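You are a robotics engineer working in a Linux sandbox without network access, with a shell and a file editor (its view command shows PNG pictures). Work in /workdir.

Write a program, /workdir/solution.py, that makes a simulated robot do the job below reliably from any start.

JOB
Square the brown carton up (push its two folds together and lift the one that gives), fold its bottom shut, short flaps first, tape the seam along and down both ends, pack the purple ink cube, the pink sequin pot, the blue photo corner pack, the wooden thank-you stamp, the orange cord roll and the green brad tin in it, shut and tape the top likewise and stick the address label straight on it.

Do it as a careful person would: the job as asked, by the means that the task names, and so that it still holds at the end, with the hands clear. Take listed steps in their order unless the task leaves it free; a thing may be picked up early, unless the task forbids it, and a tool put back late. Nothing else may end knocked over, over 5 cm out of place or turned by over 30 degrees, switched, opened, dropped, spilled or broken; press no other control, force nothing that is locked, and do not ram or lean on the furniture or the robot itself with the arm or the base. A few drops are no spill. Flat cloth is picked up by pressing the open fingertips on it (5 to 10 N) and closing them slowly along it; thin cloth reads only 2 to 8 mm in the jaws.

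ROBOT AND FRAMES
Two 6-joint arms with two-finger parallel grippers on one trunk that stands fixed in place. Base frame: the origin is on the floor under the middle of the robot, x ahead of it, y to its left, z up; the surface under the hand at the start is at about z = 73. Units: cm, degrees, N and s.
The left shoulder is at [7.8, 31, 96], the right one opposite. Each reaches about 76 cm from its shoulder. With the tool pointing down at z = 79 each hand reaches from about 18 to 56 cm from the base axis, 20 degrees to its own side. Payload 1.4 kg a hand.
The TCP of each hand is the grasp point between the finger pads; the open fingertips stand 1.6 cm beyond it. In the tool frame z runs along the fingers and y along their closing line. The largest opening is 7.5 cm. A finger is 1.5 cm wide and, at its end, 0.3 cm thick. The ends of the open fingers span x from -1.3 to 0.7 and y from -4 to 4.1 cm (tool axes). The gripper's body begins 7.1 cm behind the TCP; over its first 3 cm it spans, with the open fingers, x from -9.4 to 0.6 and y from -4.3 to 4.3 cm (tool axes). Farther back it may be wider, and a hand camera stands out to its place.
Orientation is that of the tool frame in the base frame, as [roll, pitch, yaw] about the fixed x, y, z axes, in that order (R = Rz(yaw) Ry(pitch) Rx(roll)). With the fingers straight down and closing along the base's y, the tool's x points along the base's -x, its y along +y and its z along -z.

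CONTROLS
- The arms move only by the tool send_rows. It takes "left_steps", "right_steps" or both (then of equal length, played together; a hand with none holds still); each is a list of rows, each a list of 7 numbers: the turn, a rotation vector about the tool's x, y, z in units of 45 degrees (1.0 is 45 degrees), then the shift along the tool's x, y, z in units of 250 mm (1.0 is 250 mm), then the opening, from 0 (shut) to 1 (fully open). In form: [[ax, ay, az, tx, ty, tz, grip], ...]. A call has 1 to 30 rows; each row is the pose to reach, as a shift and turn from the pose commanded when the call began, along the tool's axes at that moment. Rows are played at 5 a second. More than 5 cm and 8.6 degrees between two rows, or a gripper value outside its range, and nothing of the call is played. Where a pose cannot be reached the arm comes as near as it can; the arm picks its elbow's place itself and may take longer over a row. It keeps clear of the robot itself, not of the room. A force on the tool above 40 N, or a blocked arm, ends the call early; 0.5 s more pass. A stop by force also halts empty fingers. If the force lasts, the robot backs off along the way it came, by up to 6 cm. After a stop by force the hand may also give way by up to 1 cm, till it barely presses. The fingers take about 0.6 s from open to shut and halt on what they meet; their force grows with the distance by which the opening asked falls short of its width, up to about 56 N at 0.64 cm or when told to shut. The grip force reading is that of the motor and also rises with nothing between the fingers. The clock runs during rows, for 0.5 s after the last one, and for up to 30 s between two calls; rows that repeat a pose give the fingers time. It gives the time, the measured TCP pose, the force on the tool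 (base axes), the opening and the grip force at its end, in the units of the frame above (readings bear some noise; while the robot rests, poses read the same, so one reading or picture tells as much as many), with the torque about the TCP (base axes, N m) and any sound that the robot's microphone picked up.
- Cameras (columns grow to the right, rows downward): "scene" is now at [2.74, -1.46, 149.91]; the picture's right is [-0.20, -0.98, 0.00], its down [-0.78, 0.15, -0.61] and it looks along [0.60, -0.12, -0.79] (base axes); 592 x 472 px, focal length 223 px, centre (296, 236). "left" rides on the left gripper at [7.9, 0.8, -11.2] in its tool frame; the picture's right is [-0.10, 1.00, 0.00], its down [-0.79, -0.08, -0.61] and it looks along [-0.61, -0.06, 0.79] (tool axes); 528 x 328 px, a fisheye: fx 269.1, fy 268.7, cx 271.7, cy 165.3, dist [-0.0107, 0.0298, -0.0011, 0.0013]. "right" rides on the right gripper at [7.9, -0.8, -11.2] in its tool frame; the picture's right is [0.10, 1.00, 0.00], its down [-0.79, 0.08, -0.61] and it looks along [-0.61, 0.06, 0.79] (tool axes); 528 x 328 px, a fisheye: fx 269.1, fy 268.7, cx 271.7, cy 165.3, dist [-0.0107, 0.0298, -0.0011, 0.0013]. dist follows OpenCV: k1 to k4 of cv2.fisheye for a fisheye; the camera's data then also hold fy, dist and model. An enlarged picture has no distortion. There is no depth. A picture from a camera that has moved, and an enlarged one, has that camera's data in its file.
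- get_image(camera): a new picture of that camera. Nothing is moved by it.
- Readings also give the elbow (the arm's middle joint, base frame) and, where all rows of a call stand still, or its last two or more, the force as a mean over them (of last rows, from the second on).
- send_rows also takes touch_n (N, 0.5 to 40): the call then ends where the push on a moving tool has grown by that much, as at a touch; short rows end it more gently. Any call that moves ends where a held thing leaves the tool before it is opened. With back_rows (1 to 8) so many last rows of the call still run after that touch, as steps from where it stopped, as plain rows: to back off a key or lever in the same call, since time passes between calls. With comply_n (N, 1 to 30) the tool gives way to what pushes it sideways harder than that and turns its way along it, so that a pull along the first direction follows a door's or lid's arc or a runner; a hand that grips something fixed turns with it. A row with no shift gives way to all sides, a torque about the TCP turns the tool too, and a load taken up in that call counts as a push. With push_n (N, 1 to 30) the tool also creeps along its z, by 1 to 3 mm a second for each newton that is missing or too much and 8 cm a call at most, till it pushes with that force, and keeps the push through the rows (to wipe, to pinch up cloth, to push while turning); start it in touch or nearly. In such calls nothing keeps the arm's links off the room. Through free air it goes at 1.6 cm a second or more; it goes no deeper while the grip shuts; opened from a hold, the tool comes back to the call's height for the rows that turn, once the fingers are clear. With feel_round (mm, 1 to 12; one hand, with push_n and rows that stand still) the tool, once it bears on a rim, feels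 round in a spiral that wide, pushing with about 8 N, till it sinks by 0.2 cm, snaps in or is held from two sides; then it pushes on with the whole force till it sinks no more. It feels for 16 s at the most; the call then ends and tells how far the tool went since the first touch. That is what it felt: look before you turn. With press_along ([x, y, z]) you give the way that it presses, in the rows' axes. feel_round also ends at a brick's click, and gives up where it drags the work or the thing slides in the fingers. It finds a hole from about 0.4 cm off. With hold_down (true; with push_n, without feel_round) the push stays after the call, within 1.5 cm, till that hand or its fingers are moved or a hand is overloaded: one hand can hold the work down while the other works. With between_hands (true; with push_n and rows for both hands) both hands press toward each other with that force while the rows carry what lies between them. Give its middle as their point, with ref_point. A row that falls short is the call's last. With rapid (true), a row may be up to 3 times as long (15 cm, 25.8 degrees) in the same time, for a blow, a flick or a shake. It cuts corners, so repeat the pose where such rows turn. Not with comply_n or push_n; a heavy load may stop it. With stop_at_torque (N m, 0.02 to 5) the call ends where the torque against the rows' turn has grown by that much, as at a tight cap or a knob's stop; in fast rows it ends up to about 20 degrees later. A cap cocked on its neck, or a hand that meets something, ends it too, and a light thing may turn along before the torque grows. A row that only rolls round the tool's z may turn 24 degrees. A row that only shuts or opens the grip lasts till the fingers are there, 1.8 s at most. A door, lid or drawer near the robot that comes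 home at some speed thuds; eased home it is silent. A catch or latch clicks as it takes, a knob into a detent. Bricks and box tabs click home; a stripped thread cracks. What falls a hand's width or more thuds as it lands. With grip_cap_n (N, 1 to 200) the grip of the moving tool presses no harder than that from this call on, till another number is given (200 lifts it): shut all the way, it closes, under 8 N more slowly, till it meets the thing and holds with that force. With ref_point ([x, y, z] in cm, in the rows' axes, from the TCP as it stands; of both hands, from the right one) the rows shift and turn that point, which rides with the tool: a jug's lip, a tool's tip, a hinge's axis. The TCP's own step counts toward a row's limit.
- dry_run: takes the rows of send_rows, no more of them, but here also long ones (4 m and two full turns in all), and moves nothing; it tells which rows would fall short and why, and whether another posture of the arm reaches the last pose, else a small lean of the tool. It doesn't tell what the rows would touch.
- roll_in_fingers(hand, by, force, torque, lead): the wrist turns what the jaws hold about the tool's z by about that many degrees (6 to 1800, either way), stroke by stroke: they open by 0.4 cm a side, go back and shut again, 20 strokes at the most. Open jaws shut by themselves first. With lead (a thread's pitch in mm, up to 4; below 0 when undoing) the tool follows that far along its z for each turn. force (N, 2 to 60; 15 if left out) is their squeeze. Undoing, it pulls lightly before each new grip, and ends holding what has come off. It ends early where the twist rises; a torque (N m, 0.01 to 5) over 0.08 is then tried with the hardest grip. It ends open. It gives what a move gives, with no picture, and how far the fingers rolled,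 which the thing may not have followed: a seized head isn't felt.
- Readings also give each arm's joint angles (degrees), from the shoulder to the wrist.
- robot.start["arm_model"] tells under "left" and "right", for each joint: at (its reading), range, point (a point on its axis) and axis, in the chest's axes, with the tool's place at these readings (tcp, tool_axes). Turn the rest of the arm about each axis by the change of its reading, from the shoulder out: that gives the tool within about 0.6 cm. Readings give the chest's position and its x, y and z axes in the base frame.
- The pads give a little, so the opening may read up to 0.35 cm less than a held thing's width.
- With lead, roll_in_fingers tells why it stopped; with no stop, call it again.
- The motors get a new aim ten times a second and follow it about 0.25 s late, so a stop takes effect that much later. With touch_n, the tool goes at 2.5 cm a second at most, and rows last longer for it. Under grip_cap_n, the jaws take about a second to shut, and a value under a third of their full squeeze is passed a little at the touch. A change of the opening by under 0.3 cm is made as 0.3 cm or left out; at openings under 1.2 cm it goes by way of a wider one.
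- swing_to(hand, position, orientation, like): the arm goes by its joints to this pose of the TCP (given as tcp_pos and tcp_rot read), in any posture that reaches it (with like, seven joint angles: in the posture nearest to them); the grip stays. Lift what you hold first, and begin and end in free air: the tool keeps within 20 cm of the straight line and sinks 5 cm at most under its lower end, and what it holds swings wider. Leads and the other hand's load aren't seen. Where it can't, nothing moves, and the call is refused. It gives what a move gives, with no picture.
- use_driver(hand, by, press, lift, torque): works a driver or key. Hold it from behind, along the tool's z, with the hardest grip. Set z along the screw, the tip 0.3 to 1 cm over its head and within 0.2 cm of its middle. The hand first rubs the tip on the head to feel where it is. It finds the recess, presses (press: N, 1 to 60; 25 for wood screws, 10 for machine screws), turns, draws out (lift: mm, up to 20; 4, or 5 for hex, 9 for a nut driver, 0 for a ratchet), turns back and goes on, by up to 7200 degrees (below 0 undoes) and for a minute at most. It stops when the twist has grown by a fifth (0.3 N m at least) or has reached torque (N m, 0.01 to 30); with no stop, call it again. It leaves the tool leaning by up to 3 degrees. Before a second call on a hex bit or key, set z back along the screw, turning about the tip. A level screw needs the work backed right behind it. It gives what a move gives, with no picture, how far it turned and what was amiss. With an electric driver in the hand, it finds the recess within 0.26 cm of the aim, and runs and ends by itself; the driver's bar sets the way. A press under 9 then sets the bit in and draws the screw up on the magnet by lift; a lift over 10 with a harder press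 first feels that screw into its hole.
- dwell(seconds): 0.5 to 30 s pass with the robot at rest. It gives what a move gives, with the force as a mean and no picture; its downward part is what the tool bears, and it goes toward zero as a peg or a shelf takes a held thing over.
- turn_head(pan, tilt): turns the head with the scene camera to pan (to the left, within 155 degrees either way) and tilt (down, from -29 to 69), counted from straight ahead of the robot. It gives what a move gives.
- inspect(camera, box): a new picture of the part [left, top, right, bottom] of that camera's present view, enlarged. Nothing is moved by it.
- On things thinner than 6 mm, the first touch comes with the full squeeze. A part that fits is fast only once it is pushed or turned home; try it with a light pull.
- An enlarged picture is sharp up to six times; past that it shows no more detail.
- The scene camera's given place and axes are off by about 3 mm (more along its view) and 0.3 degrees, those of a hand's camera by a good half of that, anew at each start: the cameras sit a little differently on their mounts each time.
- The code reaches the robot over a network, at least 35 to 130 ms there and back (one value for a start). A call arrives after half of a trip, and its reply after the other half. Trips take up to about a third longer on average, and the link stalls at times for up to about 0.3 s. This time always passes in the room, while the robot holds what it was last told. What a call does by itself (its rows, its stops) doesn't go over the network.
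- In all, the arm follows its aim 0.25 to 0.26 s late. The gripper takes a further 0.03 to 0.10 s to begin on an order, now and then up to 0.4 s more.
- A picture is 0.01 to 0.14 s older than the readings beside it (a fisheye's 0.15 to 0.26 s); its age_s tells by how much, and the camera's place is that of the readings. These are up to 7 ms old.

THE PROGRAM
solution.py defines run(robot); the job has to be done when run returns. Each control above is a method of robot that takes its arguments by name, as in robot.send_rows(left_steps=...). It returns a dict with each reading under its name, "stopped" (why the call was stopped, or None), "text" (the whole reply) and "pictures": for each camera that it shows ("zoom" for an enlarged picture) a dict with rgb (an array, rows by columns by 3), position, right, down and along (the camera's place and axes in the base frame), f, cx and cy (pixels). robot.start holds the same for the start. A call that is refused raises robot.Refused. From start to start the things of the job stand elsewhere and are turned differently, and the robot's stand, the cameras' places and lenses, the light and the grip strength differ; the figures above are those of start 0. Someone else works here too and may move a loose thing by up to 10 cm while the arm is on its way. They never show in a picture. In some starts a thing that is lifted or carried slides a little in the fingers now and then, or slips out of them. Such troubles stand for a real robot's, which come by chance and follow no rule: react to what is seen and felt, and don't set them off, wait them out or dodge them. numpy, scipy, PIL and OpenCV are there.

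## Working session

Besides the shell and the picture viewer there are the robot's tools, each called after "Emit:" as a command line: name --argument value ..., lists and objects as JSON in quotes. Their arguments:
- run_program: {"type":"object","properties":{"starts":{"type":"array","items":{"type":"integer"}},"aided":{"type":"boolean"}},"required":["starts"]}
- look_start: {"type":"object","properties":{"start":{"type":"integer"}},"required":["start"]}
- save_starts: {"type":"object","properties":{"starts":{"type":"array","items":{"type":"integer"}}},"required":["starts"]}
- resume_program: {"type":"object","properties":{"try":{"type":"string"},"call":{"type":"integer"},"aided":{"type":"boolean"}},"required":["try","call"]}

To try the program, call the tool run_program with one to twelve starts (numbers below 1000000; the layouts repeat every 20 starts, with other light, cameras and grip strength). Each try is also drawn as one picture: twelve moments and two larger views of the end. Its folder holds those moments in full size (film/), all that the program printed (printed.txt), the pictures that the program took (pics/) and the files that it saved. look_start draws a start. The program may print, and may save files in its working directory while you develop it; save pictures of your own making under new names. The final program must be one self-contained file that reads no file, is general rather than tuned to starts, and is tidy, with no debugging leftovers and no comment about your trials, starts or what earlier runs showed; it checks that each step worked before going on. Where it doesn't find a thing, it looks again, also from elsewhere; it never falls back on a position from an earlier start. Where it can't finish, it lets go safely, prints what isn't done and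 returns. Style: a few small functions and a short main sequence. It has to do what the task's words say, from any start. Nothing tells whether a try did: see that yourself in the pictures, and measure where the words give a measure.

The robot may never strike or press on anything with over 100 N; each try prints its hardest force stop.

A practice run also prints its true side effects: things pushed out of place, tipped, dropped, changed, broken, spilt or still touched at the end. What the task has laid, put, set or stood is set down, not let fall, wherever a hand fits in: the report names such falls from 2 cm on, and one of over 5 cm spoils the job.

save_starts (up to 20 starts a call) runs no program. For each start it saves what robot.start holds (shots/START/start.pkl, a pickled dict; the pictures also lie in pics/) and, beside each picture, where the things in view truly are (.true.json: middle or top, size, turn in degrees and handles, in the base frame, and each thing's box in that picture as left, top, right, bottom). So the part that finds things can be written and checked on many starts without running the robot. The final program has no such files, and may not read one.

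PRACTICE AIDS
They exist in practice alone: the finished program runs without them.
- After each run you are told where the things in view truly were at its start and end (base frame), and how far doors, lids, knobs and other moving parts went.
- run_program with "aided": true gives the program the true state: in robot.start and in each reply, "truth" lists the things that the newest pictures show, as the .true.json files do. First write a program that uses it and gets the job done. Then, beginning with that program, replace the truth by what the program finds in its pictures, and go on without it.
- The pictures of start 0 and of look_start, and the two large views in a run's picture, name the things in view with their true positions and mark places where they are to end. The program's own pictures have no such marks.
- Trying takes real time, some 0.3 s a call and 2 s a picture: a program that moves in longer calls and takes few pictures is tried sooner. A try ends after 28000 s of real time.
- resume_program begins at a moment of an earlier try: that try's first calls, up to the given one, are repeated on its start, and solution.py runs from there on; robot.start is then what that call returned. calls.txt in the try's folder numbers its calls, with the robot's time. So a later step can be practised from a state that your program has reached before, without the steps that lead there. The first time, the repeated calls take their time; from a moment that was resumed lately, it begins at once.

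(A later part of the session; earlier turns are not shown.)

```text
truly, at the start (base frame, cm): brown carton middle [54.3, -15.0, 73.2], turned -98.0 degrees; purple ink cube middle [50.5, 7.2, 74.6], turned 68.0 degrees; brown carton inside top [49.8, -14.4, 80.8], turned -98.0 degrees; pink sequin pot middle [52.9, 14.4, 74.8], turned 73.0 degrees; blue photo corner pack middle [55.3, 21.6, 74.7], turned 69.0 degrees; wooden thank-you stamp middle [43.3, 9.6, 74.7], turned 74.0 degrees; orange cord roll middle [45.7, 16.8, 74.9], turned 70.0 degrees; green brad tin middle [48.1, 24.0, 74.5], turned 75.0 degrees; address label middle [69.0, 6.4, 80.5], turned -96.0 degrees; brown carton front bottom flap middle [45.5, -13.7, 73.2], turned to 0.0 degrees (shut 90.0, open 0.0); brown carton left bottom flap middle [46.3, -10.3, 73.8], turned to 0.0 degrees (shut 90.0, open 0.0); brown carton back bottom flap middle [43.3, -28.6, 74.1], turned to 0.0 degrees (shut 90.0, open 0.0); window handle middle [49.4, 47.9, 110.7], turned to 0.0 degrees (shut 0.0, open 90.0); brown carton right bottom flap middle [43.2, -32.1, 73.4], turned to -0.0 degrees (shut 90.0, open 0.0); brown carton left wall middle [54.8, -11.5, 73.8], turned to 2.0 degrees (shut 90.0, open 0.0); brown carton back wall middle [52.1, -29.8, 74.1], turned to 178.0 degrees (shut 90.0, open 0.0)
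truly, at the end (base frame, cm): brown carton middle [54.3, -15.5, 78.2], turned -54.0 degrees; purple ink cube middle [47.8, -12.2, 74.9], turned 42.0 degrees; brown carton inside top [48.1, -20.0, 73.8], turned -54.0 degrees; pink sequin pot middle [50.9, -26.0, 75.1], turned -116.0 degrees; blue photo corner pack middle [44.7, -17.5, 75.0], turned -63.0 degrees; wooden thank-you stamp middle [54.4, -21.6, 75.0], turned 122.0 degrees; orange cord roll middle [50.9, -16.4, 74.9], turned 48.0 degrees; green brad tin middle [48.1, -22.0, 74.4], turned -142.0 degrees; address label middle [45.7, -22.4, 83.5], turned -143.0 degrees; window handle middle [49.4, 47.9, 110.7], turned to 0.0 degrees (shut 0.0, open 90.0); brown carton back wall middle [42.3, -25.0, 78.2], turned to 92.5 degrees (shut 90.0, open 0.0); supplies tray middle [49.8, 15.8, 73.5], turned 73.0 degrees; brown carton back top flap middle [45.4, -22.8, 83.3], turned to 90.1 degrees (shut 90.0, open 0.0)
truly, parts that move: brown carton front bottom flap turns from 90 (shut) to 0 (open) degrees: 0 at the start, 0 to 90.4 on the way, 90 at the end; brown carton left bottom flap turns from 90 (shut) to 0 (open) degrees: 0 at the start, 0 to 146.1 on the way, 89.7 at the end; brown carton back bottom flap turns from 90 (shut) to 0 (open) degrees: 0 at the start, -12.8 to 90.3 on the way, 90 at the end; window handle turns from 0 (shut) to 90 (open) degrees: 0 at the start, 0 to 0 on the way, 0 at the end; brown carton right bottom flap turns from 90 (shut) to 0 (open) degrees: -0 at the start, -0 to 147.4 on the way, 89.7 at the end; brown carton left wall turns from 90 (shut) to 0 (open) degrees: 2 at the start, 2 to 135 on the way, 87.5 at the end; brown carton back wall turns from 90 (shut) to 0 (open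) degrees: 178 at the start, 45 to 178 on the way, 92.5 at the end; brown carton left top flap turns from 90 (shut) to 0 (open) degrees: 0 at the start, 0 to 146.9 on the way, 89.8 at the end
The carton is packed, taped and labelled.

start 103: the program ran to its end; ended at 1548 s after 738 calls; force stops 0; side effects: purple ink cube was let fall 2 cm into its place; picture: runs/116_start103/film.png
truly, at the start (base frame, cm): brown carton middle [40.4, -26.4, 73.2], turned -75.0 degrees; purple ink cube middle [43.9, 1.3, 74.6], turned 89.0 degrees; brown carton inside top [36.1, -27.6, 80.8], turned -75.0 degrees; pink sequin pot middle [43.5, 8.9, 74.8], turned 94.0 degrees; blue photo corner pack middle [43.0, 16.5, 74.7], turned 90.0 degrees; wooden thank-you stamp middle [36.3, 0.9, 74.7], turned 95.0 degrees; orange cord roll middle [35.9, 8.5, 74.9], turned 91.0 degrees; green brad tin middle [35.4, 16.0, 74.5], turned 96.0 degrees; address label middle [56.6, 9.0, 80.5], turned -103.0 degrees; brown carton left wall middle [39.5, -23.0, 73.8], turned to 2.0 degrees (shut 90.0, open 0.0); brown carton front bottom flap middle [31.8, -28.7, 73.2], turned to 0.0 degrees (shut 90.0, open 0.0); brown carton left bottom flap middle [31.3, -25.2, 73.8], turned to 0.0 degrees (shut 90.0, open 0.0); brown carton back wall middle [44.3, -40.9, 74.1], turned to 178.0 degrees (shut 90.0, open 0.0); brown carton back bottom flap middle [35.7, -43.2, 74.1], turned to 0.0 degrees (shut 90.0, open 0.0); brown carton front top flap middle [49.0, -24.1, 73.2], turned to 0.0 degrees (shut 90.0, open 0.0); brown carton left top flap middle [47.7, -20.8, 73.8], turned to 0.0 degrees (shut 90.0, open 0.0)
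truly, at the end (base frame, cm): brown carton middle [48.0, -15.5, 78.2], turned -54.0 degrees; purple ink cube middle [42.2, -11.2, 74.9], turned 40.0 degrees; brown carton inside top [41.8, -19.9, 73.8], turned -54.0 degrees; pink sequin pot middle [45.4, -27.2, 75.1], turned 150.0 degrees; blue photo corner pack middle [38.0, -17.1, 75.0], turned 113.0 degrees; wooden thank-you stamp middle [48.0, -21.7, 75.0], turned 122.0 degrees; orange cord roll middle [44.4, -16.2, 75.0], turned 87.0 degrees; green brad tin middle [42.2, -22.3, 74.6], turned 50.0 degrees; address label middle [39.5, -22.0, 83.5], turned -143.0 degrees; window handle middle [39.4, 47.9, 110.7], turned to 0.0 degrees (shut 0.0, open 90.0); brown carton back wall middle [35.9, -24.9, 78.2], turned to 92.5 degrees (shut 90.0, open 0.0); brown carton back top flap middle [39.0, -22.7, 83.3], turned to 90.2 degrees (shut 90.0, open 0.0); supplies tray middle [40.3, 7.7, 73.5], turned 95.0 degrees; brown carton right top flap middle [46.1, -26.3, 82.9], turned to 89.9 degrees (shut 90.0, open 0.0)
truly, parts that move: brown carton left wall turns from 90 (shut) to 0 (open) degrees: 2 at the start, 2 to 135 on the way, 87.5 at the end; brown carton front bottom flap turns from 90 (shut) to 0 (open) degrees: 0 at the start, 0 to 90.4 on the way, 90 at the end; brown carton left bottom flap turns from 90 (shut) to 0 (open) degrees: 0 at the start, 0 to 146.9 on the way, 89.7 at the end; brown carton back wall turns from 90 (shut) to 0 (open) degrees: 178 at the start, 45 to 178 on the way, 92.5 at the end; brown carton back bottom flap turns from 90 (shut) to 0 (open) degrees: 0 at the start, -17.9 to 90.3 on the way, 90 at the end; brown carton front top flap turns from 90 (shut) to 0 (open) degrees: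 0 at the start, -1.5 to 90.3 on the way, 90.2 at the end; brown carton left top flap turns from 90 (shut) to 0 (open) degrees: 0 at the start, -1.5 to 147.6 on the way, 89.9 at the end; window handle turns from 0 (shut) to 90 (open) degrees: 0 at the start, 0 to 0 on the way, 0 at the end
The carton is packed, taped and labelled.

start 104: the program ran to its end; ended at 1668 s after 792 calls; force stops 0; side effects: none; picture: runs/116_start104/film.png
truly, at the start (base frame, cm): purple ink cube middle [38.9, 21.3, 74.6], turned -97.0 degrees; brown carton inside top [44.4, -13.0, 80.8], turned -90.0 degrees; pink sequin pot middle [38.5, 13.7, 74.8], turned -92.0 degrees; blue photo corner pack middle [38.1, 6.1, 74.7], turned -96.0 degrees; wooden thank-you stamp middle [46.4, 20.9, 74.7], turned -91.0 degrees; orange cord roll middle [46.1, 13.3, 74.9], turned -95.0 degrees; green brad tin middle [45.7, 5.8, 74.5], turned -90.0 degrees; address label middle [61.4, 14.3, 80.5], turned -110.0 degrees; brown carton front bottom flap middle [39.9, -13.0, 73.2], turned to 0.0 degrees (shut 90.0, open 0.0); brown carton left bottom flap middle [40.3, -9.5, 73.8], turned to 0.0 degrees (shut 90.0, open 0.0); brown carton back bottom flap middle [40.0, -28.0, 74.1], turned to 0.0 degrees (shut 90.0, open 0.0); brown carton left wall middle [48.8, -9.5, 73.8], turned to 2.0 degrees (shut 90.0, open 0.0); brown carton back wall middle [48.9, -28.0, 74.1], turned to 178.0 degrees (shut 90.0, open 0.0); supplies tray middle [42.3, 13.5, 73.5], turned -93.0 degrees; brown carton left top flap middle [57.3, -9.5, 73.8], turned to 0.0 degrees (shut 90.0, open 0.0); brown carton front top flap middle [57.7, -13.0, 73.2], turned to 0.0 degrees (shut 90.0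, open 0.0)
truly, at the end (base frame, cm): brown carton middle [48.3, -14.9, 78.2], turned -53.0 degrees; purple ink cube middle [42.1, -11.2, 74.9], turned -53.0 degrees; brown carton inside top [42.2, -19.5, 73.8], turned -53.0 degrees; pink sequin pot middle [45.9, -27.0, 75.1], turned 20.0 degrees; blue photo corner pack middle [38.5, -16.8, 75.0], turned 122.0 degrees; wooden thank-you stamp middle [47.7, -20.4, 75.4], turned 33.0 degrees; orange cord roll middle [44.6, -15.8, 74.9], turned 65.0 degrees; green brad tin middle [42.3, -21.5, 74.4], turned 60.0 degrees; address label middle [40.2, -21.7, 83.5], turned -142.0 degrees; brown carton back wall middle [36.4, -24.6, 78.2], turned to 92.5 degrees (shut 90.0, open 0.0); brown carton back top flap middle [39.5, -22.3, 83.3], turned to 90.2 degrees (shut 90.0, open 0.0); supplies tray middle [42.5, 14.5, 73.5], turned -92.0 degrees; brown carton right top flap middle [46.6, -25.8, 82.9], turned to 89.9 degrees (shut 90.0, open 0.0); brown carton right wall middle [49.0, -28.8, 78.2], turned to 87.5 degrees (shut 90.0, open 0.0); brown carton left top flap middle [38.1, -13.8, 82.9], turned to 89.9 degrees (shut 90.0, open 0.0)
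truly, parts that move: brown carton front bottom flap turns from 90 (shut) to 0 (open) degrees: 0 at the start, 0 to 90.4 on the way, 90 at the end; brown carton left bottom flap turns from 90 (shut) to 0 (open) degrees: 0 at the start, 0 to 144.8 on the way, 89.7 at the end; brown carton back bottom flap turns from 90 (shut) to 0 (open) degrees: 0 at the start, -13.5 to 90.3 on the way, 90 at the end; brown carton left wall turns from 90 (shut) to 0 (open) degrees: 2 at the start, 2 to 135 on the way, 87.5 at the end; brown carton back wall turns from 90 (shut) to 0 (open) degrees: 178 at the start, 45 to 178 on the way, 92.5 at the end; brown carton left top flap turns from 90 (shut) to 0 (open) degrees: 0 at the start, -1.6 to 147.5 on the way, 89.9 at the end; brown carton front top flap turns from 90 (shut) to 0 (open) degrees: 0 at the start, -0.1 to 90.3 on the way, 90 at the end; brown carton back top flap turns from 90 (shut) to 0 (open) degrees: 0 at the start, -0.7 to 90.4 on the way, 90.2 at the end
The carton is packed, taped and labelled.

start 107: the program ran to its end; ended at 1664 s after 766 calls; force stops 0; side effects: none; picture: runs/116_start107/film.png
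truly, at the start (base frame, cm): brown carton middle [49.3, -18.8, 73.2], turned -110.0 degrees; purple ink cube middle [41.9, 9.0, 74.6], turned 87.0 degrees; brown carton inside top [45.1, -17.3, 80.8], turned -110.0 degrees; pink sequin pot middle [41.8, 16.6, 74.8], turned 92.0 degrees; blue photo corner pack middle [41.7, 24.2, 74.7], turned 88.0 degrees; wooden thank-you stamp middle [34.3, 9.0, 74.7], turned 93.0 degrees; orange cord roll middle [34.2, 16.6, 74.9], turned 89.0 degrees; green brad tin middle [34.1, 24.2, 74.5], turned 94.0 degrees; address label middle [57.9, 13.2, 80.5], turned -80.0 degrees; brown carton front bottom flap middle [41.0, -15.8, 73.2], turned to 0.0 degrees (shut 90.0, open 0.0); brown carton left bottom flap middle [42.5, -12.6, 73.8], turned to 0.0 degrees (shut 90.0, open 0.0); brown carton back bottom flap middle [35.9, -29.9, 74.1], turned to 0.0 degrees (shut 90.0, open 0.0); window handle middle [39.4, 52.9, 110.7], turned to 0.0 degrees (shut 0.0, open 90.0); brown carton right bottom flap middle [35.0, -33.3, 73.4], turned to -0.0 degrees (shut 90.0, open 0.0); brown carton left wall middle [50.5, -15.5, 73.8], turned to 2.0 degrees (shut 90.0, open 0.0); brown carton back wall middle [44.2, -32.9, 74.1], turned to 178.0 degrees (shut 90.0, open 0.0)
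truly, at the end (base frame, cm): brown carton middle [47.8, -15.8, 78.2], turned -54.0 degrees; purple ink cube middle [41.7, -11.6, 74.9], turned 37.0 degrees; brown carton inside top [41.6, -20.2, 73.8], turned -54.0 degrees; pink sequin pot middle [44.3, -26.2, 75.1], turned 44.0 degrees; wooden thank-you stamp middle [47.7, -21.3, 75.0], turned 124.0 degrees; address label middle [38.9, -22.6, 83.5], turned -144.0 degrees; supplies tray middle [38.0, 16.9, 73.5], turned 91.0 degrees; brown carton back wall middle [35.7, -25.2, 78.2], turned to 92.5 degrees (shut 90.0, open 0.0); brown carton back top flap middle [38.8, -23.0, 83.3], turned to 90.2 degrees (shut 90.0, open 0.0); brown carton right top flap middle [45.9, -26.6, 82.9], turned to 89.9 degrees (shut 90.0, open 0.0)
truly, parts that move: brown carton front bottom flap turns from 90 (shut) to 0 (open) degrees: 0 at the start, 0 to 90.3 on the way, 90 at the end; brown carton left bottom flap turns from 90 (shut) to 0 (open) degrees: 0 at the start, 0 to 144.8 on the way, 89.7 at the end; brown carton back bottom flap turns from 90 (shut) to 0 (open) degrees: 0 at the start, -13.3 to 90.3 on the way, 90 at the end; window handle turns from 0 (shut) to 90 (open) degrees: 0 at the start, 0 to 0 on the way, 0 at the end; brown carton right bottom flap turns from 90 (shut) to 0 (open) degrees: -0 at the start, -0 to 146.6 on the way, 89.7 at the end; brown carton left wall turns from 90 (shut) to 0 (open) degrees: 2 at the start, 2 to 135 on the way, 87.5 at the end; brown carton back wall turns from 90 (shut) to 0 (open) degrees: 178 at the start, 45 to 178 on the way, 92.5 at the end; brown carton left top flap turns from 90 (shut) to 0 (open) degrees: 0 at the start, -1.5 to 146.1 on the way, 89.9 at the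 end
The carton is packed, taped and labelled.

start 109: the program ran to its end; ended at 1644 s after 786 calls; force stops 0; side effects: none; picture: runs/116_start109/film.png
truly, at the start (base frame, cm): purple ink cube middle [40.5, 21.8, 74.6], turned -109.0 degrees; brown carton inside top [51.0, -12.4, 80.8], turned -112.0 degrees; pink sequin pot middle [38.5, 14.4, 74.8], turned -104.0 degrees; blue photo corner pack middle [36.5, 7.1, 74.7], turned -108.0 degrees; wooden thank-you stamp middle [47.8, 19.8, 74.7], turned -103.0 degrees; orange cord roll middle [45.8, 12.4, 74.9], turned -107.0 degrees; green brad tin middle [43.9, 5.1, 74.5], turned -102.0 degrees; address label middle [59.2, 7.5, 80.5], turned -95.0 degrees; brown carton back bottom flap middle [41.3, -24.6, 74.1], turned to 0.0 degrees (shut 90.0, open 0.0); brown carton front bottom flap middle [46.9, -10.7, 73.2], turned to 0.0 degrees (shut 90.0, open 0.0); brown carton right bottom flap middle [40.3, -28.0, 73.4], turned to -0.0 degrees (shut 90.0, open 0.0); supplies tray middle [42.2, 13.4, 73.5], turned -105.0 degrees; brown carton left bottom flap middle [48.6, -7.6, 73.8], turned to 0.0 degrees (shut 90.0, open 0.0); brown carton back wall middle [49.5, -27.9, 74.1], turned to 178.0 degrees (shut 90.0, open 0.0); brown carton left wall middle [56.5, -10.8, 73.8], turned to 2.0 degrees (shut 90.0, open 0.0); brown carton back top flap middle [57.8, -31.3, 74.1], turned to 0.0 degrees (shut 90.0, open 0.0)
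truly, at the end (base frame, cm): brown carton middle [48.4, -14.7, 78.2], turned -54.0 degrees; brown carton inside top [42.2, -19.2, 73.8], turned -54.0 degrees; pink sequin pot middle [46.1, -26.5, 75.1], turned -11.0 degrees; blue photo corner pack middle [38.4, -16.6, 75.0], turned 122.0 degrees; wooden thank-you stamp middle [48.3, -20.0, 75.0], turned -55.0 degrees; orange cord roll middle [44.6, -15.6, 74.9], turned 37.0 degrees; green brad tin middle [42.1, -21.3, 74.4], turned -117.0 degrees; address label middle [39.8, -21.4, 83.5], turned -144.0 degrees; brown carton back wall middle [36.4, -24.2, 78.2], turned to 92.5 degrees (shut 90.0, open 0.0); supplies tray middle [42.6, 14.1, 73.5], turned -104.0 degrees; brown carton back top flap middle [39.5, -22.0, 83.3], turned to 90.2 degrees (shut 90.0, open 0.0); brown carton right top flap middle [46.6, -25.5, 82.9], turned to 89.9 degrees (shut 90.0, open 0.0)
truly, parts that move: brown carton back bottom flap turns from 90 (shut) to 0 (open) degrees: 0 at the start, -12.4 to 90.3 on the way, 90 at the end; brown carton front bottom flap turns from 90 (shut) to 0 (open) degrees: 0 at the start, 0 to 90.4 on the way, 90 at the end; brown carton right bottom flap turns from 90 (shut) to 0 (open) degrees: -0 at the start, -0 to 146.7 on the way, 89.7 at the end; brown carton left bottom flap turns from 90 (shut) to 0 (open) degrees: 0 at the start, 0 to 145.5 on the way, 89.7 at the end; brown carton back wall turns from 90 (shut) to 0 (open) degrees: 178 at the start, 45 to 178 on the way, 92.5 at the end; brown carton left wall turns from 90 (shut) to 0 (open) degrees: 2 at the start, 2 to 135 on the way, 87.5 at the end; brown carton back top flap turns from 90 (shut) to 0 (open) degrees: 0 at the start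, -1.4 to 90.4 on the way, 90.2 at the end; window handle turns from 0 (shut) to 90 (open) degrees: 0 at the start, 0 to 0 on the way, 0 at the end
The carton is packed, taped and labelled.

start 111: the program ran to its end; ended at 1560 s after 748 calls; force stops 0; side effects: none; picture: runs/116_start111/film.png
truly, at the start (base frame, cm): brown carton middle [38.7, -24.3, 73.2], turned -88.0 degrees; purple ink cube middle [30.6, 23.1, 74.6], turned -89.0 degrees; brown carton inside top [34.2, -24.5, 80.8], turned -88.0 degrees; pink sequin pot middle [31.2, 15.5, 74.8], turned -84.0 degrees; blue photo corner pack middle [31.8, 8.0, 74.7], turned -88.0 degrees; wooden thank-you stamp middle [38.1, 23.7, 74.7], turned -83.0 degrees; orange cord roll middle [38.8, 16.2, 74.9], turned -87.0 degrees; green brad tin middle [39.4, 8.6, 74.5], turned -82.0 degrees; address label middle [54.5, 6.6, 80.5], turned -91.0 degrees; brown carton left bottom flap middle [30.1, -21.1, 73.8], turned to 0.0 degrees (shut 90.0, open 0.0); brown carton front bottom flap middle [29.8, -24.7, 73.2], turned to 0.1 degrees (shut 90.0, open 0.0); brown carton left wall middle [38.6, -20.8, 73.8], turned to 2.0 degrees (shut 90.0, open 0.0); supplies tray middle [35.0, 15.8, 73.5], turned -85.0 degrees; brown carton left top flap middle [47.1, -20.5, 73.8], turned to 0.0 degrees (shut 90.0, open 0.0); brown carton front top flap middle [47.6, -24.0, 73.2], turned to 0.1 degrees (shut 90.0, open 0.0); brown carton back bottom flap middle [30.4, -39.6, 74.1], turned to 0.0 degrees (shut 90.0, open 0.0)
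truly, at the end (base frame, cm): brown carton middle [48.0, -14.7, 78.2], turned -53.0 degrees; purple ink cube middle [42.4, -11.5, 74.9], turned 41.0 degrees; brown carton inside top [41.8, -19.3, 73.8], turned -53.0 degrees; blue photo corner pack middle [39.0, -17.9, 75.0], turned 129.0 degrees; orange cord roll middle [44.2, -15.3, 75.1], turned 165.0 degrees; green brad tin middle [41.8, -21.2, 74.4], turned -91.0 degrees; address label middle [39.3, -21.5, 83.5], turned -142.0 degrees; supplies tray middle [35.2, 16.3, 73.5], turned -84.0 degrees; teal tape gun middle [39.9, -61.0, 75.9], turned 17.0 degrees; brown carton back wall middle [36.1, -24.4, 78.2], turned to 92.5 degrees (shut 90.0, open 0.0); brown carton back top flap middle [39.1, -22.1, 83.3], turned to 90.2 degrees (shut 90.0, open 0.0); brown carton right top flap middle [46.3, -25.6, 82.9], turned to 89.9 degrees (shut 90.0, open 0.0)
truly, parts that move: brown carton left bottom flap turns from 90 (shut) to 0 (open) degrees: 0 at the start, 0 to 145.5 on the way, 89.7 at the end; brown carton front bottom flap turns from 90 (shut) to 0 (open) degrees: 0.1 at the start, -0.7 to 90.3 on the way, 90 at the end; brown carton left wall turns from 90 (shut) to 0 (open) degrees: 2 at the start, 2 to 135 on the way, 87.5 at the end; brown carton left top flap turns from 90 (shut) to 0 (open) degrees: 0 at the start, 0 to 145 on the way, 89.9 at the end; brown carton front top flap turns from 90 (shut) to 0 (open) degrees: 0.1 at the start, -1.8 to 90.3 on the way, 90.2 at the end; brown carton back bottom flap turns from 90 (shut) to 0 (open) degrees: 0 at the start, -20.1 to 90.3 on the way, 90 at the end; brown carton back wall turns from 90 (shut) to 0 (open) degrees: 178 at the start, 45 to 178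 on the way, 92.5 at the end; brown carton back top flap turns from 90 (shut) to 0 (open) degrees: 0 at the start, -0.8 to 90.4 on the way, 90.2 at the end
The carton is packed, taped and labelled.

start 113: the program ran to its end; ended at 1729 s after 819 calls; force stops 0; side effects: none; picture: runs/116_start113/film.png
truly, at the start (base frame, cm): brown carton middle [50.5, -11.5, 73.2], turned -90.0 degrees; purple ink cube middle [35.7, 20.0, 74.6], turned -8.0 degrees; brown carton inside top [46.0, -11.5, 80.8], turned -90.0 degrees; pink sequin pot middle [43.3, 19.4, 74.8], turned -3.0 degrees; blue photo corner pack middle [50.9, 18.9, 74.7], turned -7.0 degrees; wooden thank-you stamp middle [36.3, 27.5, 74.7], turned -2.0 degrees; orange cord roll middle [43.9, 27.0, 74.9], turned -6.0 degrees; green brad tin middle [51.5, 26.4, 74.5], turned -1.0 degrees; address label middle [61.4, 14.0, 80.5], turned -90.0 degrees; brown carton left bottom flap middle [42.0, -8.0, 73.8], turned to 0.0 degrees (shut 90.0, open 0.0); brown carton front bottom flap middle [41.6, -11.5, 73.2], turned to 0.0 degrees (shut 90.0, open 0.0); window handle middle [44.4, 57.9, 110.7], turned to 0.0 degrees (shut 0.0, open 90.0); brown carton left wall middle [50.5, -8.0, 73.8], turned to 2.0 degrees (shut 90.0, open 0.0); brown carton back bottom flap middle [41.6, -26.5, 74.1], turned to 0.0 degrees (shut 90.0, open 0.0); brown carton left top flap middle [59.0, -8.0, 73.8], turned to 0.0 degrees (shut 90.0, open 0.0); brown carton back wall middle [50.5, -26.5, 74.1], turned to 178.0 degrees (shut 90.0, open 0.0)
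truly, at the end (base frame, cm): brown carton middle [47.5, -13.8, 78.2], turned -55.0 degrees; brown carton inside top [41.2, -18.3, 73.8], turned -55.0 degrees; pink sequin pot middle [43.9, -24.5, 75.1], turned -81.0 degrees; blue photo corner pack middle [37.7, -15.5, 75.0], turned 123.0 degrees; green brad tin middle [41.0, -20.4, 74.4], turned 100.0 degrees; address label middle [38.8, -20.3, 83.5], turned -144.0 degrees; supplies tray middle [44.1, 23.9, 73.5], turned -7.0 degrees; brown carton back wall middle [35.3, -23.2, 78.2], turned to 92.5 degrees (shut 90.0, open 0.0); brown carton back top flap middle [38.4, -21.0, 83.3], turned to 90.3 degrees (shut 90.0, open 0.0); brown carton right top flap middle [45.5, -24.6, 82.9], turned to 90.0 degrees (shut 90.0, open 0.0)
truly, parts that move: brown carton left bottom flap turns from 90 (shut) to 0 (open) degrees: 0 at the start, 0 to 143.7 on the way, 89.7 at the end; brown carton front bottom flap turns from 90 (shut) to 0 (open) degrees: 0 at the start, 0 to 90.4 on the way, 90 at the end; window handle turns from 0 (shut) to 90 (open) degrees: 0 at the start, 0 to 0 on the way, 0 at the end; brown carton left wall turns from 90 (shut) to 0 (open) degrees: 2 at the start, 2 to 135 on the way, 87.5 at the end; brown carton back bottom flap turns from 90 (shut) to 0 (open) degrees: 0 at the start, -15.4 to 90.3 on the way, 90 at the end; brown carton left top flap turns from 90 (shut) to 0 (open) degrees: 0 at the start, -1.5 to 144.8 on the way, 90 at the end; brown carton back wall turns from 90 (shut) to 0 (open) degrees: 178 at the start, 45 to 178 on the way, 92.5 at the end; brown carton front top flap turns from 90 (shut) to 0 (open) degrees: 0 at the start, -1.1 to 90.3 on the way, 90.2 at the end
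The carton is packed, taped and labelled.

start 114: the program ran to its end; ended at 1654 s after 772 calls; force stops 0; side effects: none; picture: runs/116_start114/film.png
truly, at the start (base frame, cm): brown carton middle [39.7, -20.1, 73.2], turned -81.0 degrees; purple ink cube middle [34.2, 18.6, 74.6], turned -109.0 degrees; brown carton inside top [35.3, -20.8, 80.8], turned -81.0 degrees; pink sequin pot middle [32.2, 11.3, 74.8], turned -104.0 degrees; blue photo corner pack middle [30.2, 3.9, 74.7], turned -108.0 degrees; wooden thank-you stamp middle [41.5, 16.6, 74.7], turned -103.0 degrees; orange cord roll middle [39.5, 9.3, 74.9], turned -107.0 degrees; green brad tin middle [37.6, 2.0, 74.5], turned -102.0 degrees; address label middle [53.7, 5.9, 80.5], turned -84.0 degrees; supplies tray middle [35.9, 10.3, 73.5], turned -105.0 degrees; brown carton front bottom flap middle [30.9, -21.6, 73.2], turned to 0.0 degrees (shut 90.0, open 0.0); brown carton left bottom flap middle [30.7, -18.0, 73.8], turned to 0.0 degrees (shut 90.0, open 0.0); brown carton left wall middle [39.1, -16.7, 73.8], turned to 2.0 degrees (shut 90.0, open 0.0); brown carton back bottom flap middle [33.3, -36.3, 74.1], turned to 0.0 degrees (shut 90.0, open 0.0); brown carton back wall middle [42.1, -34.9, 74.1], turned to 178.0 degrees (shut 90.0, open 0.0); brown carton left top flap middle [47.5, -15.3, 73.8], turned to 0.0 degrees (shut 90.0, open 0.0)
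truly, at the end (base frame, cm): brown carton middle [48.0, -16.1, 78.2], turned -54.0 degrees; brown carton inside top [41.8, -20.5, 73.8], turned -54.0 degrees; pink sequin pot middle [44.5, -27.1, 75.1], turned 55.0 degrees; blue photo corner pack middle [38.3, -18.1, 75.0], turned 118.0 degrees; wooden thank-you stamp middle [48.0, -21.1, 75.0], turned -53.0 degrees; orange cord roll middle [44.5, -16.5, 75.1], turned -157.0 degrees; green brad tin middle [42.1, -22.4, 74.4], turned -97.0 degrees; address label middle [39.2, -22.8, 83.5], turned -144.0 degrees; teal tape gun middle [40.5, -59.3, 75.9], turned 20.0 degrees; supplies tray middle [35.9, 10.3, 73.5], turned -105.0 degrees; brown carton back wall middle [35.9, -25.5, 78.2], turned to 92.5 degrees (shut 90.0, open 0.0); brown carton back top flap middle [39.0, -23.3, 83.3], turned to 90.2 degrees (shut 90.0, open 0.0); brown carton right top flap middle [46.1, -26.9, 82.9], turned to 89.9 degrees (shut 90.0, open 0.0)
truly, parts that move: brown carton front bottom flap turns from 90 (shut) to 0 (open) degrees: 0 at the start, -2.1 to 90.4 on the way, 90 at the end; brown carton left bottom flap turns from 90 (shut) to 0 (open) degrees: 0 at the start, 0 to 147.6 on the way, 89.7 at the end; brown carton left wall turns from 90 (shut) to 0 (open) degrees: 2 at the start, 2 to 135 on the way, 87.5 at the end; brown carton back bottom flap turns from 90 (shut) to 0 (open) degrees: 0 at the start, -24.8 to 90.3 on the way, 90 at the end; brown carton back wall turns from 90 (shut) to 0 (open) degrees: 178 at the start, 45 to 178 on the way, 92.5 at the end; brown carton left top flap turns from 90 (shut) to 0 (open) degrees: 0 at the start, -1.5 to 147.5 on the way, 89.9 at the end; window handle turns from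 0 (shut) to 90 (open) degrees: 0 at the start, 0 to 0 on the way, 0 at the end; brown carton front top flap turns from 90 (shut) to 0 (open) degrees: 0 at the start, -1.1 to 90.3 on the way, 90.2 at the end
The carton is packed, taped and labelled.

start 116: the program ran to its end; ended at 1696 s after 807 calls; force stops 0; side effects: none; picture: runs/116_start116/film.png
truly, at the start (base frame, cm): brown carton middle [32.8, -9.7, 73.2], turned -84.0 degrees; purple ink cube middle [29.9, 11.1, 74.6], turned 85.0 degrees; brown carton inside top [28.4, -10.2, 80.8], turned -84.0 degrees; pink sequin pot middle [30.0, 18.7, 74.8], turned 90.0 degrees; blue photo corner pack middle [30.2, 26.3, 74.7], turned 86.0 degrees; wooden thank-you stamp middle [22.3, 11.3, 74.7], turned 91.0 degrees; orange cord roll middle [22.4, 18.9, 74.9], turned 87.0 degrees; green brad tin middle [22.6, 26.5, 74.5], turned 92.0 degrees; address label middle [49.2, 19.0, 80.5], turned -85.0 degrees; brown carton left wall middle [32.5, -6.2, 73.8], turned to 2.0 degrees (shut 90.0, open 0.0); brown carton left bottom flap middle [24.0, -7.1, 73.8], turned to 0.0 degrees (shut 90.0, open 0.0); brown carton front bottom flap middle [24.0, -10.6, 73.2], turned to 0.0 degrees (shut 90.0, open 0.0); supplies tray middle [26.2, 18.8, 73.5], turned 89.0 degrees; brown carton left top flap middle [40.9, -5.3, 73.8], turned to 0.0 degrees (shut 90.0, open 0.0); brown carton front top flap middle [41.7, -8.8, 73.2], turned to 0.0 degrees (shut 90.0, open 0.0); brown carton back wall middle [34.4, -24.6, 74.1], turned to 178.0 degrees (shut 90.0, open 0.0)
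truly, at the end (base frame, cm): brown carton middle [49.3, -15.7, 78.2], turned -54.0 degrees; purple ink cube middle [42.2, -13.1, 74.9], turned 40.0 degrees; brown carton inside top [43.1, -20.3, 73.8], turned -54.0 degrees; pink sequin pot middle [46.9, -27.6, 75.1], turned 164.0 degrees; blue photo corner pack middle [39.2, -17.7, 75.0], turned -60.0 degrees; wooden thank-you stamp middle [48.7, -21.5, 75.0], turned 127.0 degrees; orange cord roll middle [45.6, -16.7, 75.0], turned -81.0 degrees; green brad tin middle [43.2, -22.4, 74.4], turned 85.0 degrees; address label middle [40.9, -22.7, 83.5], turned -142.0 degrees; supplies tray middle [26.1, 18.9, 73.5], turned 89.0 degrees; teal tape gun middle [35.5, -42.5, 75.9], turned 4.0 degrees; brown carton back wall middle [37.3, -25.3, 78.2], turned to 92.5 degrees (shut 90.0, open 0.0); brown carton back top flap middle [40.4, -23.1, 83.3], turned to 90.2 degrees (shut 90.0, open 0.0); label feeder middle [51.7, 19.2, 76.7], turned -85.0 degrees; brown carton right top flap middle [47.6, -26.5, 82.9], turned to 89.9 degrees (shut 90.0, open 0.0)
truly, parts that move: brown carton left wall turns from 90 (shut) to 0 (open) degrees: 2 at the start, 2 to 135 on the way, 87.5 at the end; brown carton left bottom flap turns from 90 (shut) to 0 (open) degrees: 0 at the start, 0 to 145.4 on the way, 89.7 at the end; brown carton front bottom flap turns from 90 (shut) to 0 (open) degrees: 0 at the start, 0 to 90.4 on the way, 90 at the end; brown carton left top flap turns from 90 (shut) to 0 (open) degrees: 0 at the start, -0.2 to 147 on the way, 89.9 at the end; brown carton front top flap turns from 90 (shut) to 0 (open) degrees: 0 at the start, -0.2 to 90.3 on the way, 90.2 at the end; brown carton back wall turns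 from 90 (shut) to 0 (open) degrees: 178 at the start, 45 to 178 on the way, 92.5 at the end; brown carton back bottom flap turns from 90 (shut) to 0 (open) degrees: 0 at the start, -12.3 to 90.3 on the way, 90 at the end; window handle turns from 0 (shut) to 90 (open) degrees: 0 at the start, 0 to 0 on the way, 0 at the end
The carton is packed, taped and labelled.
```

```bash
cd /workdir && cat runs/116_start100/printed.txt && tail -75 runs/116_start100/calls.txt | cut -c1-220; ls runs/116_start100 runs/116_start100/pics | tail -40
```

```text
A setback in hold_and_tape: the tape gun was stopped or lost
Stopped, because the tape gun does not get to its place. Not done: shut and tape the bottom; turn the carton over; pack the items; shut and tape the top; stick the label on; put the tape gun back
355 848.9 s send_rows
356 850.4 s send_rows
357 852.8 s send_rows
358 857.6 s send_rows
359 858.7 s send_rows
360 864.2 s send_rows
361 864.5 s inspect
362 871.4 s send_rows
363 873.0 s send_rows
364 875.4 s send_rows
365 880.2 s send_rows
366 881.3 s send_rows
367 886.8 s send_rows
368 886.9 s inspect
369 893.9 s send_rows
370 895.3 s send_rows
371 897.7 s send_rows
372 902.6 s send_rows
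373 903.6 s send_rows
374 909.1 s send_rows
375 909.2 s inspect
376 916.1 s send_rows
377 917.5 s send_rows
378 920.3 s send_rows
379 925.1 s send_rows
380 926.3 s send_rows
381 931.8 s send_rows
382 931.9 s inspect
383 938.9 s send_rows
384 940.3 s send_rows
385 942.8 s send_rows
386 947.6 s send_rows
387 948.7 s send_rows
388 954.2 s send_rows
389 954.3 s inspect
390 961.2 s send_rows
391 962.6 s send_rows
392 965.0 s send_rows
393 969.8 s send_rows
394 970.8 s send_rows
395 976.3 s send_rows
396 976.4 s inspect
397 983.3 s send_rows
398 984.8 s send_rows
399 987.2 s send_rows
400 992.0 s send_rows
401 993.0 s send_rows
402 998.6 s send_rows
403 998.7 s inspect
404 1005.6 s send_rows
405 1007.0 s send_rows
406 1009.6 s send_rows
407 1014.4 s send_rows
408 1015.5 s send_rows
409 1021.0 s send_rows
410 1021.1 s inspect
411 1028.0 s send_rows
412 1029.4 s send_rows
413 1031.8 s send_rows
414 1036.7 s send_rows
415 1037.7 s send_rows
416 1043.2 s send_rows
417 1043.3 s inspect
418 1050.1 s send_rows
419 1051.6 s send_rows
420 1054.0 s send_rows
421 1058.8 s send_rows
422 1059.8 s send_rows
423 1065.3 s send_rows
424 1065.5 s inspect
425 1071.7 s send_rows
426 1074.1 s send_rows
427 1079.0 s send_rows
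428 1080.0 s send_rows
429 1085.5 s send_rows
332_zoom.json
332_zoom.png
340_zoom.json
340_zoom.png
348_zoom.json
348_zoom.png
355_zoom.json
355_zoom.png
363_zoom.json
363_zoom.png
370_zoom.json
370_zoom.png
378_zoom.json
378_zoom.png
385_zoom.json
385_zoom.png
393_zoom.json
393_zoom.png
400_zoom.json
400_zoom.png
408_zoom.json
408_zoom.png
415_zoom.json
415_zoom.png
423_zoom.json
423_zoom.png
430_zoom.json
430_zoom.png
438_zoom.json
438_zoom.png
445_zoom.json
445_zoom.png
453_zoom.json
453_zoom.png
460_zoom.json
460_zoom.png
467_zoom.json
467_zoom.png
475_zoom.json
475_zoom.png
```

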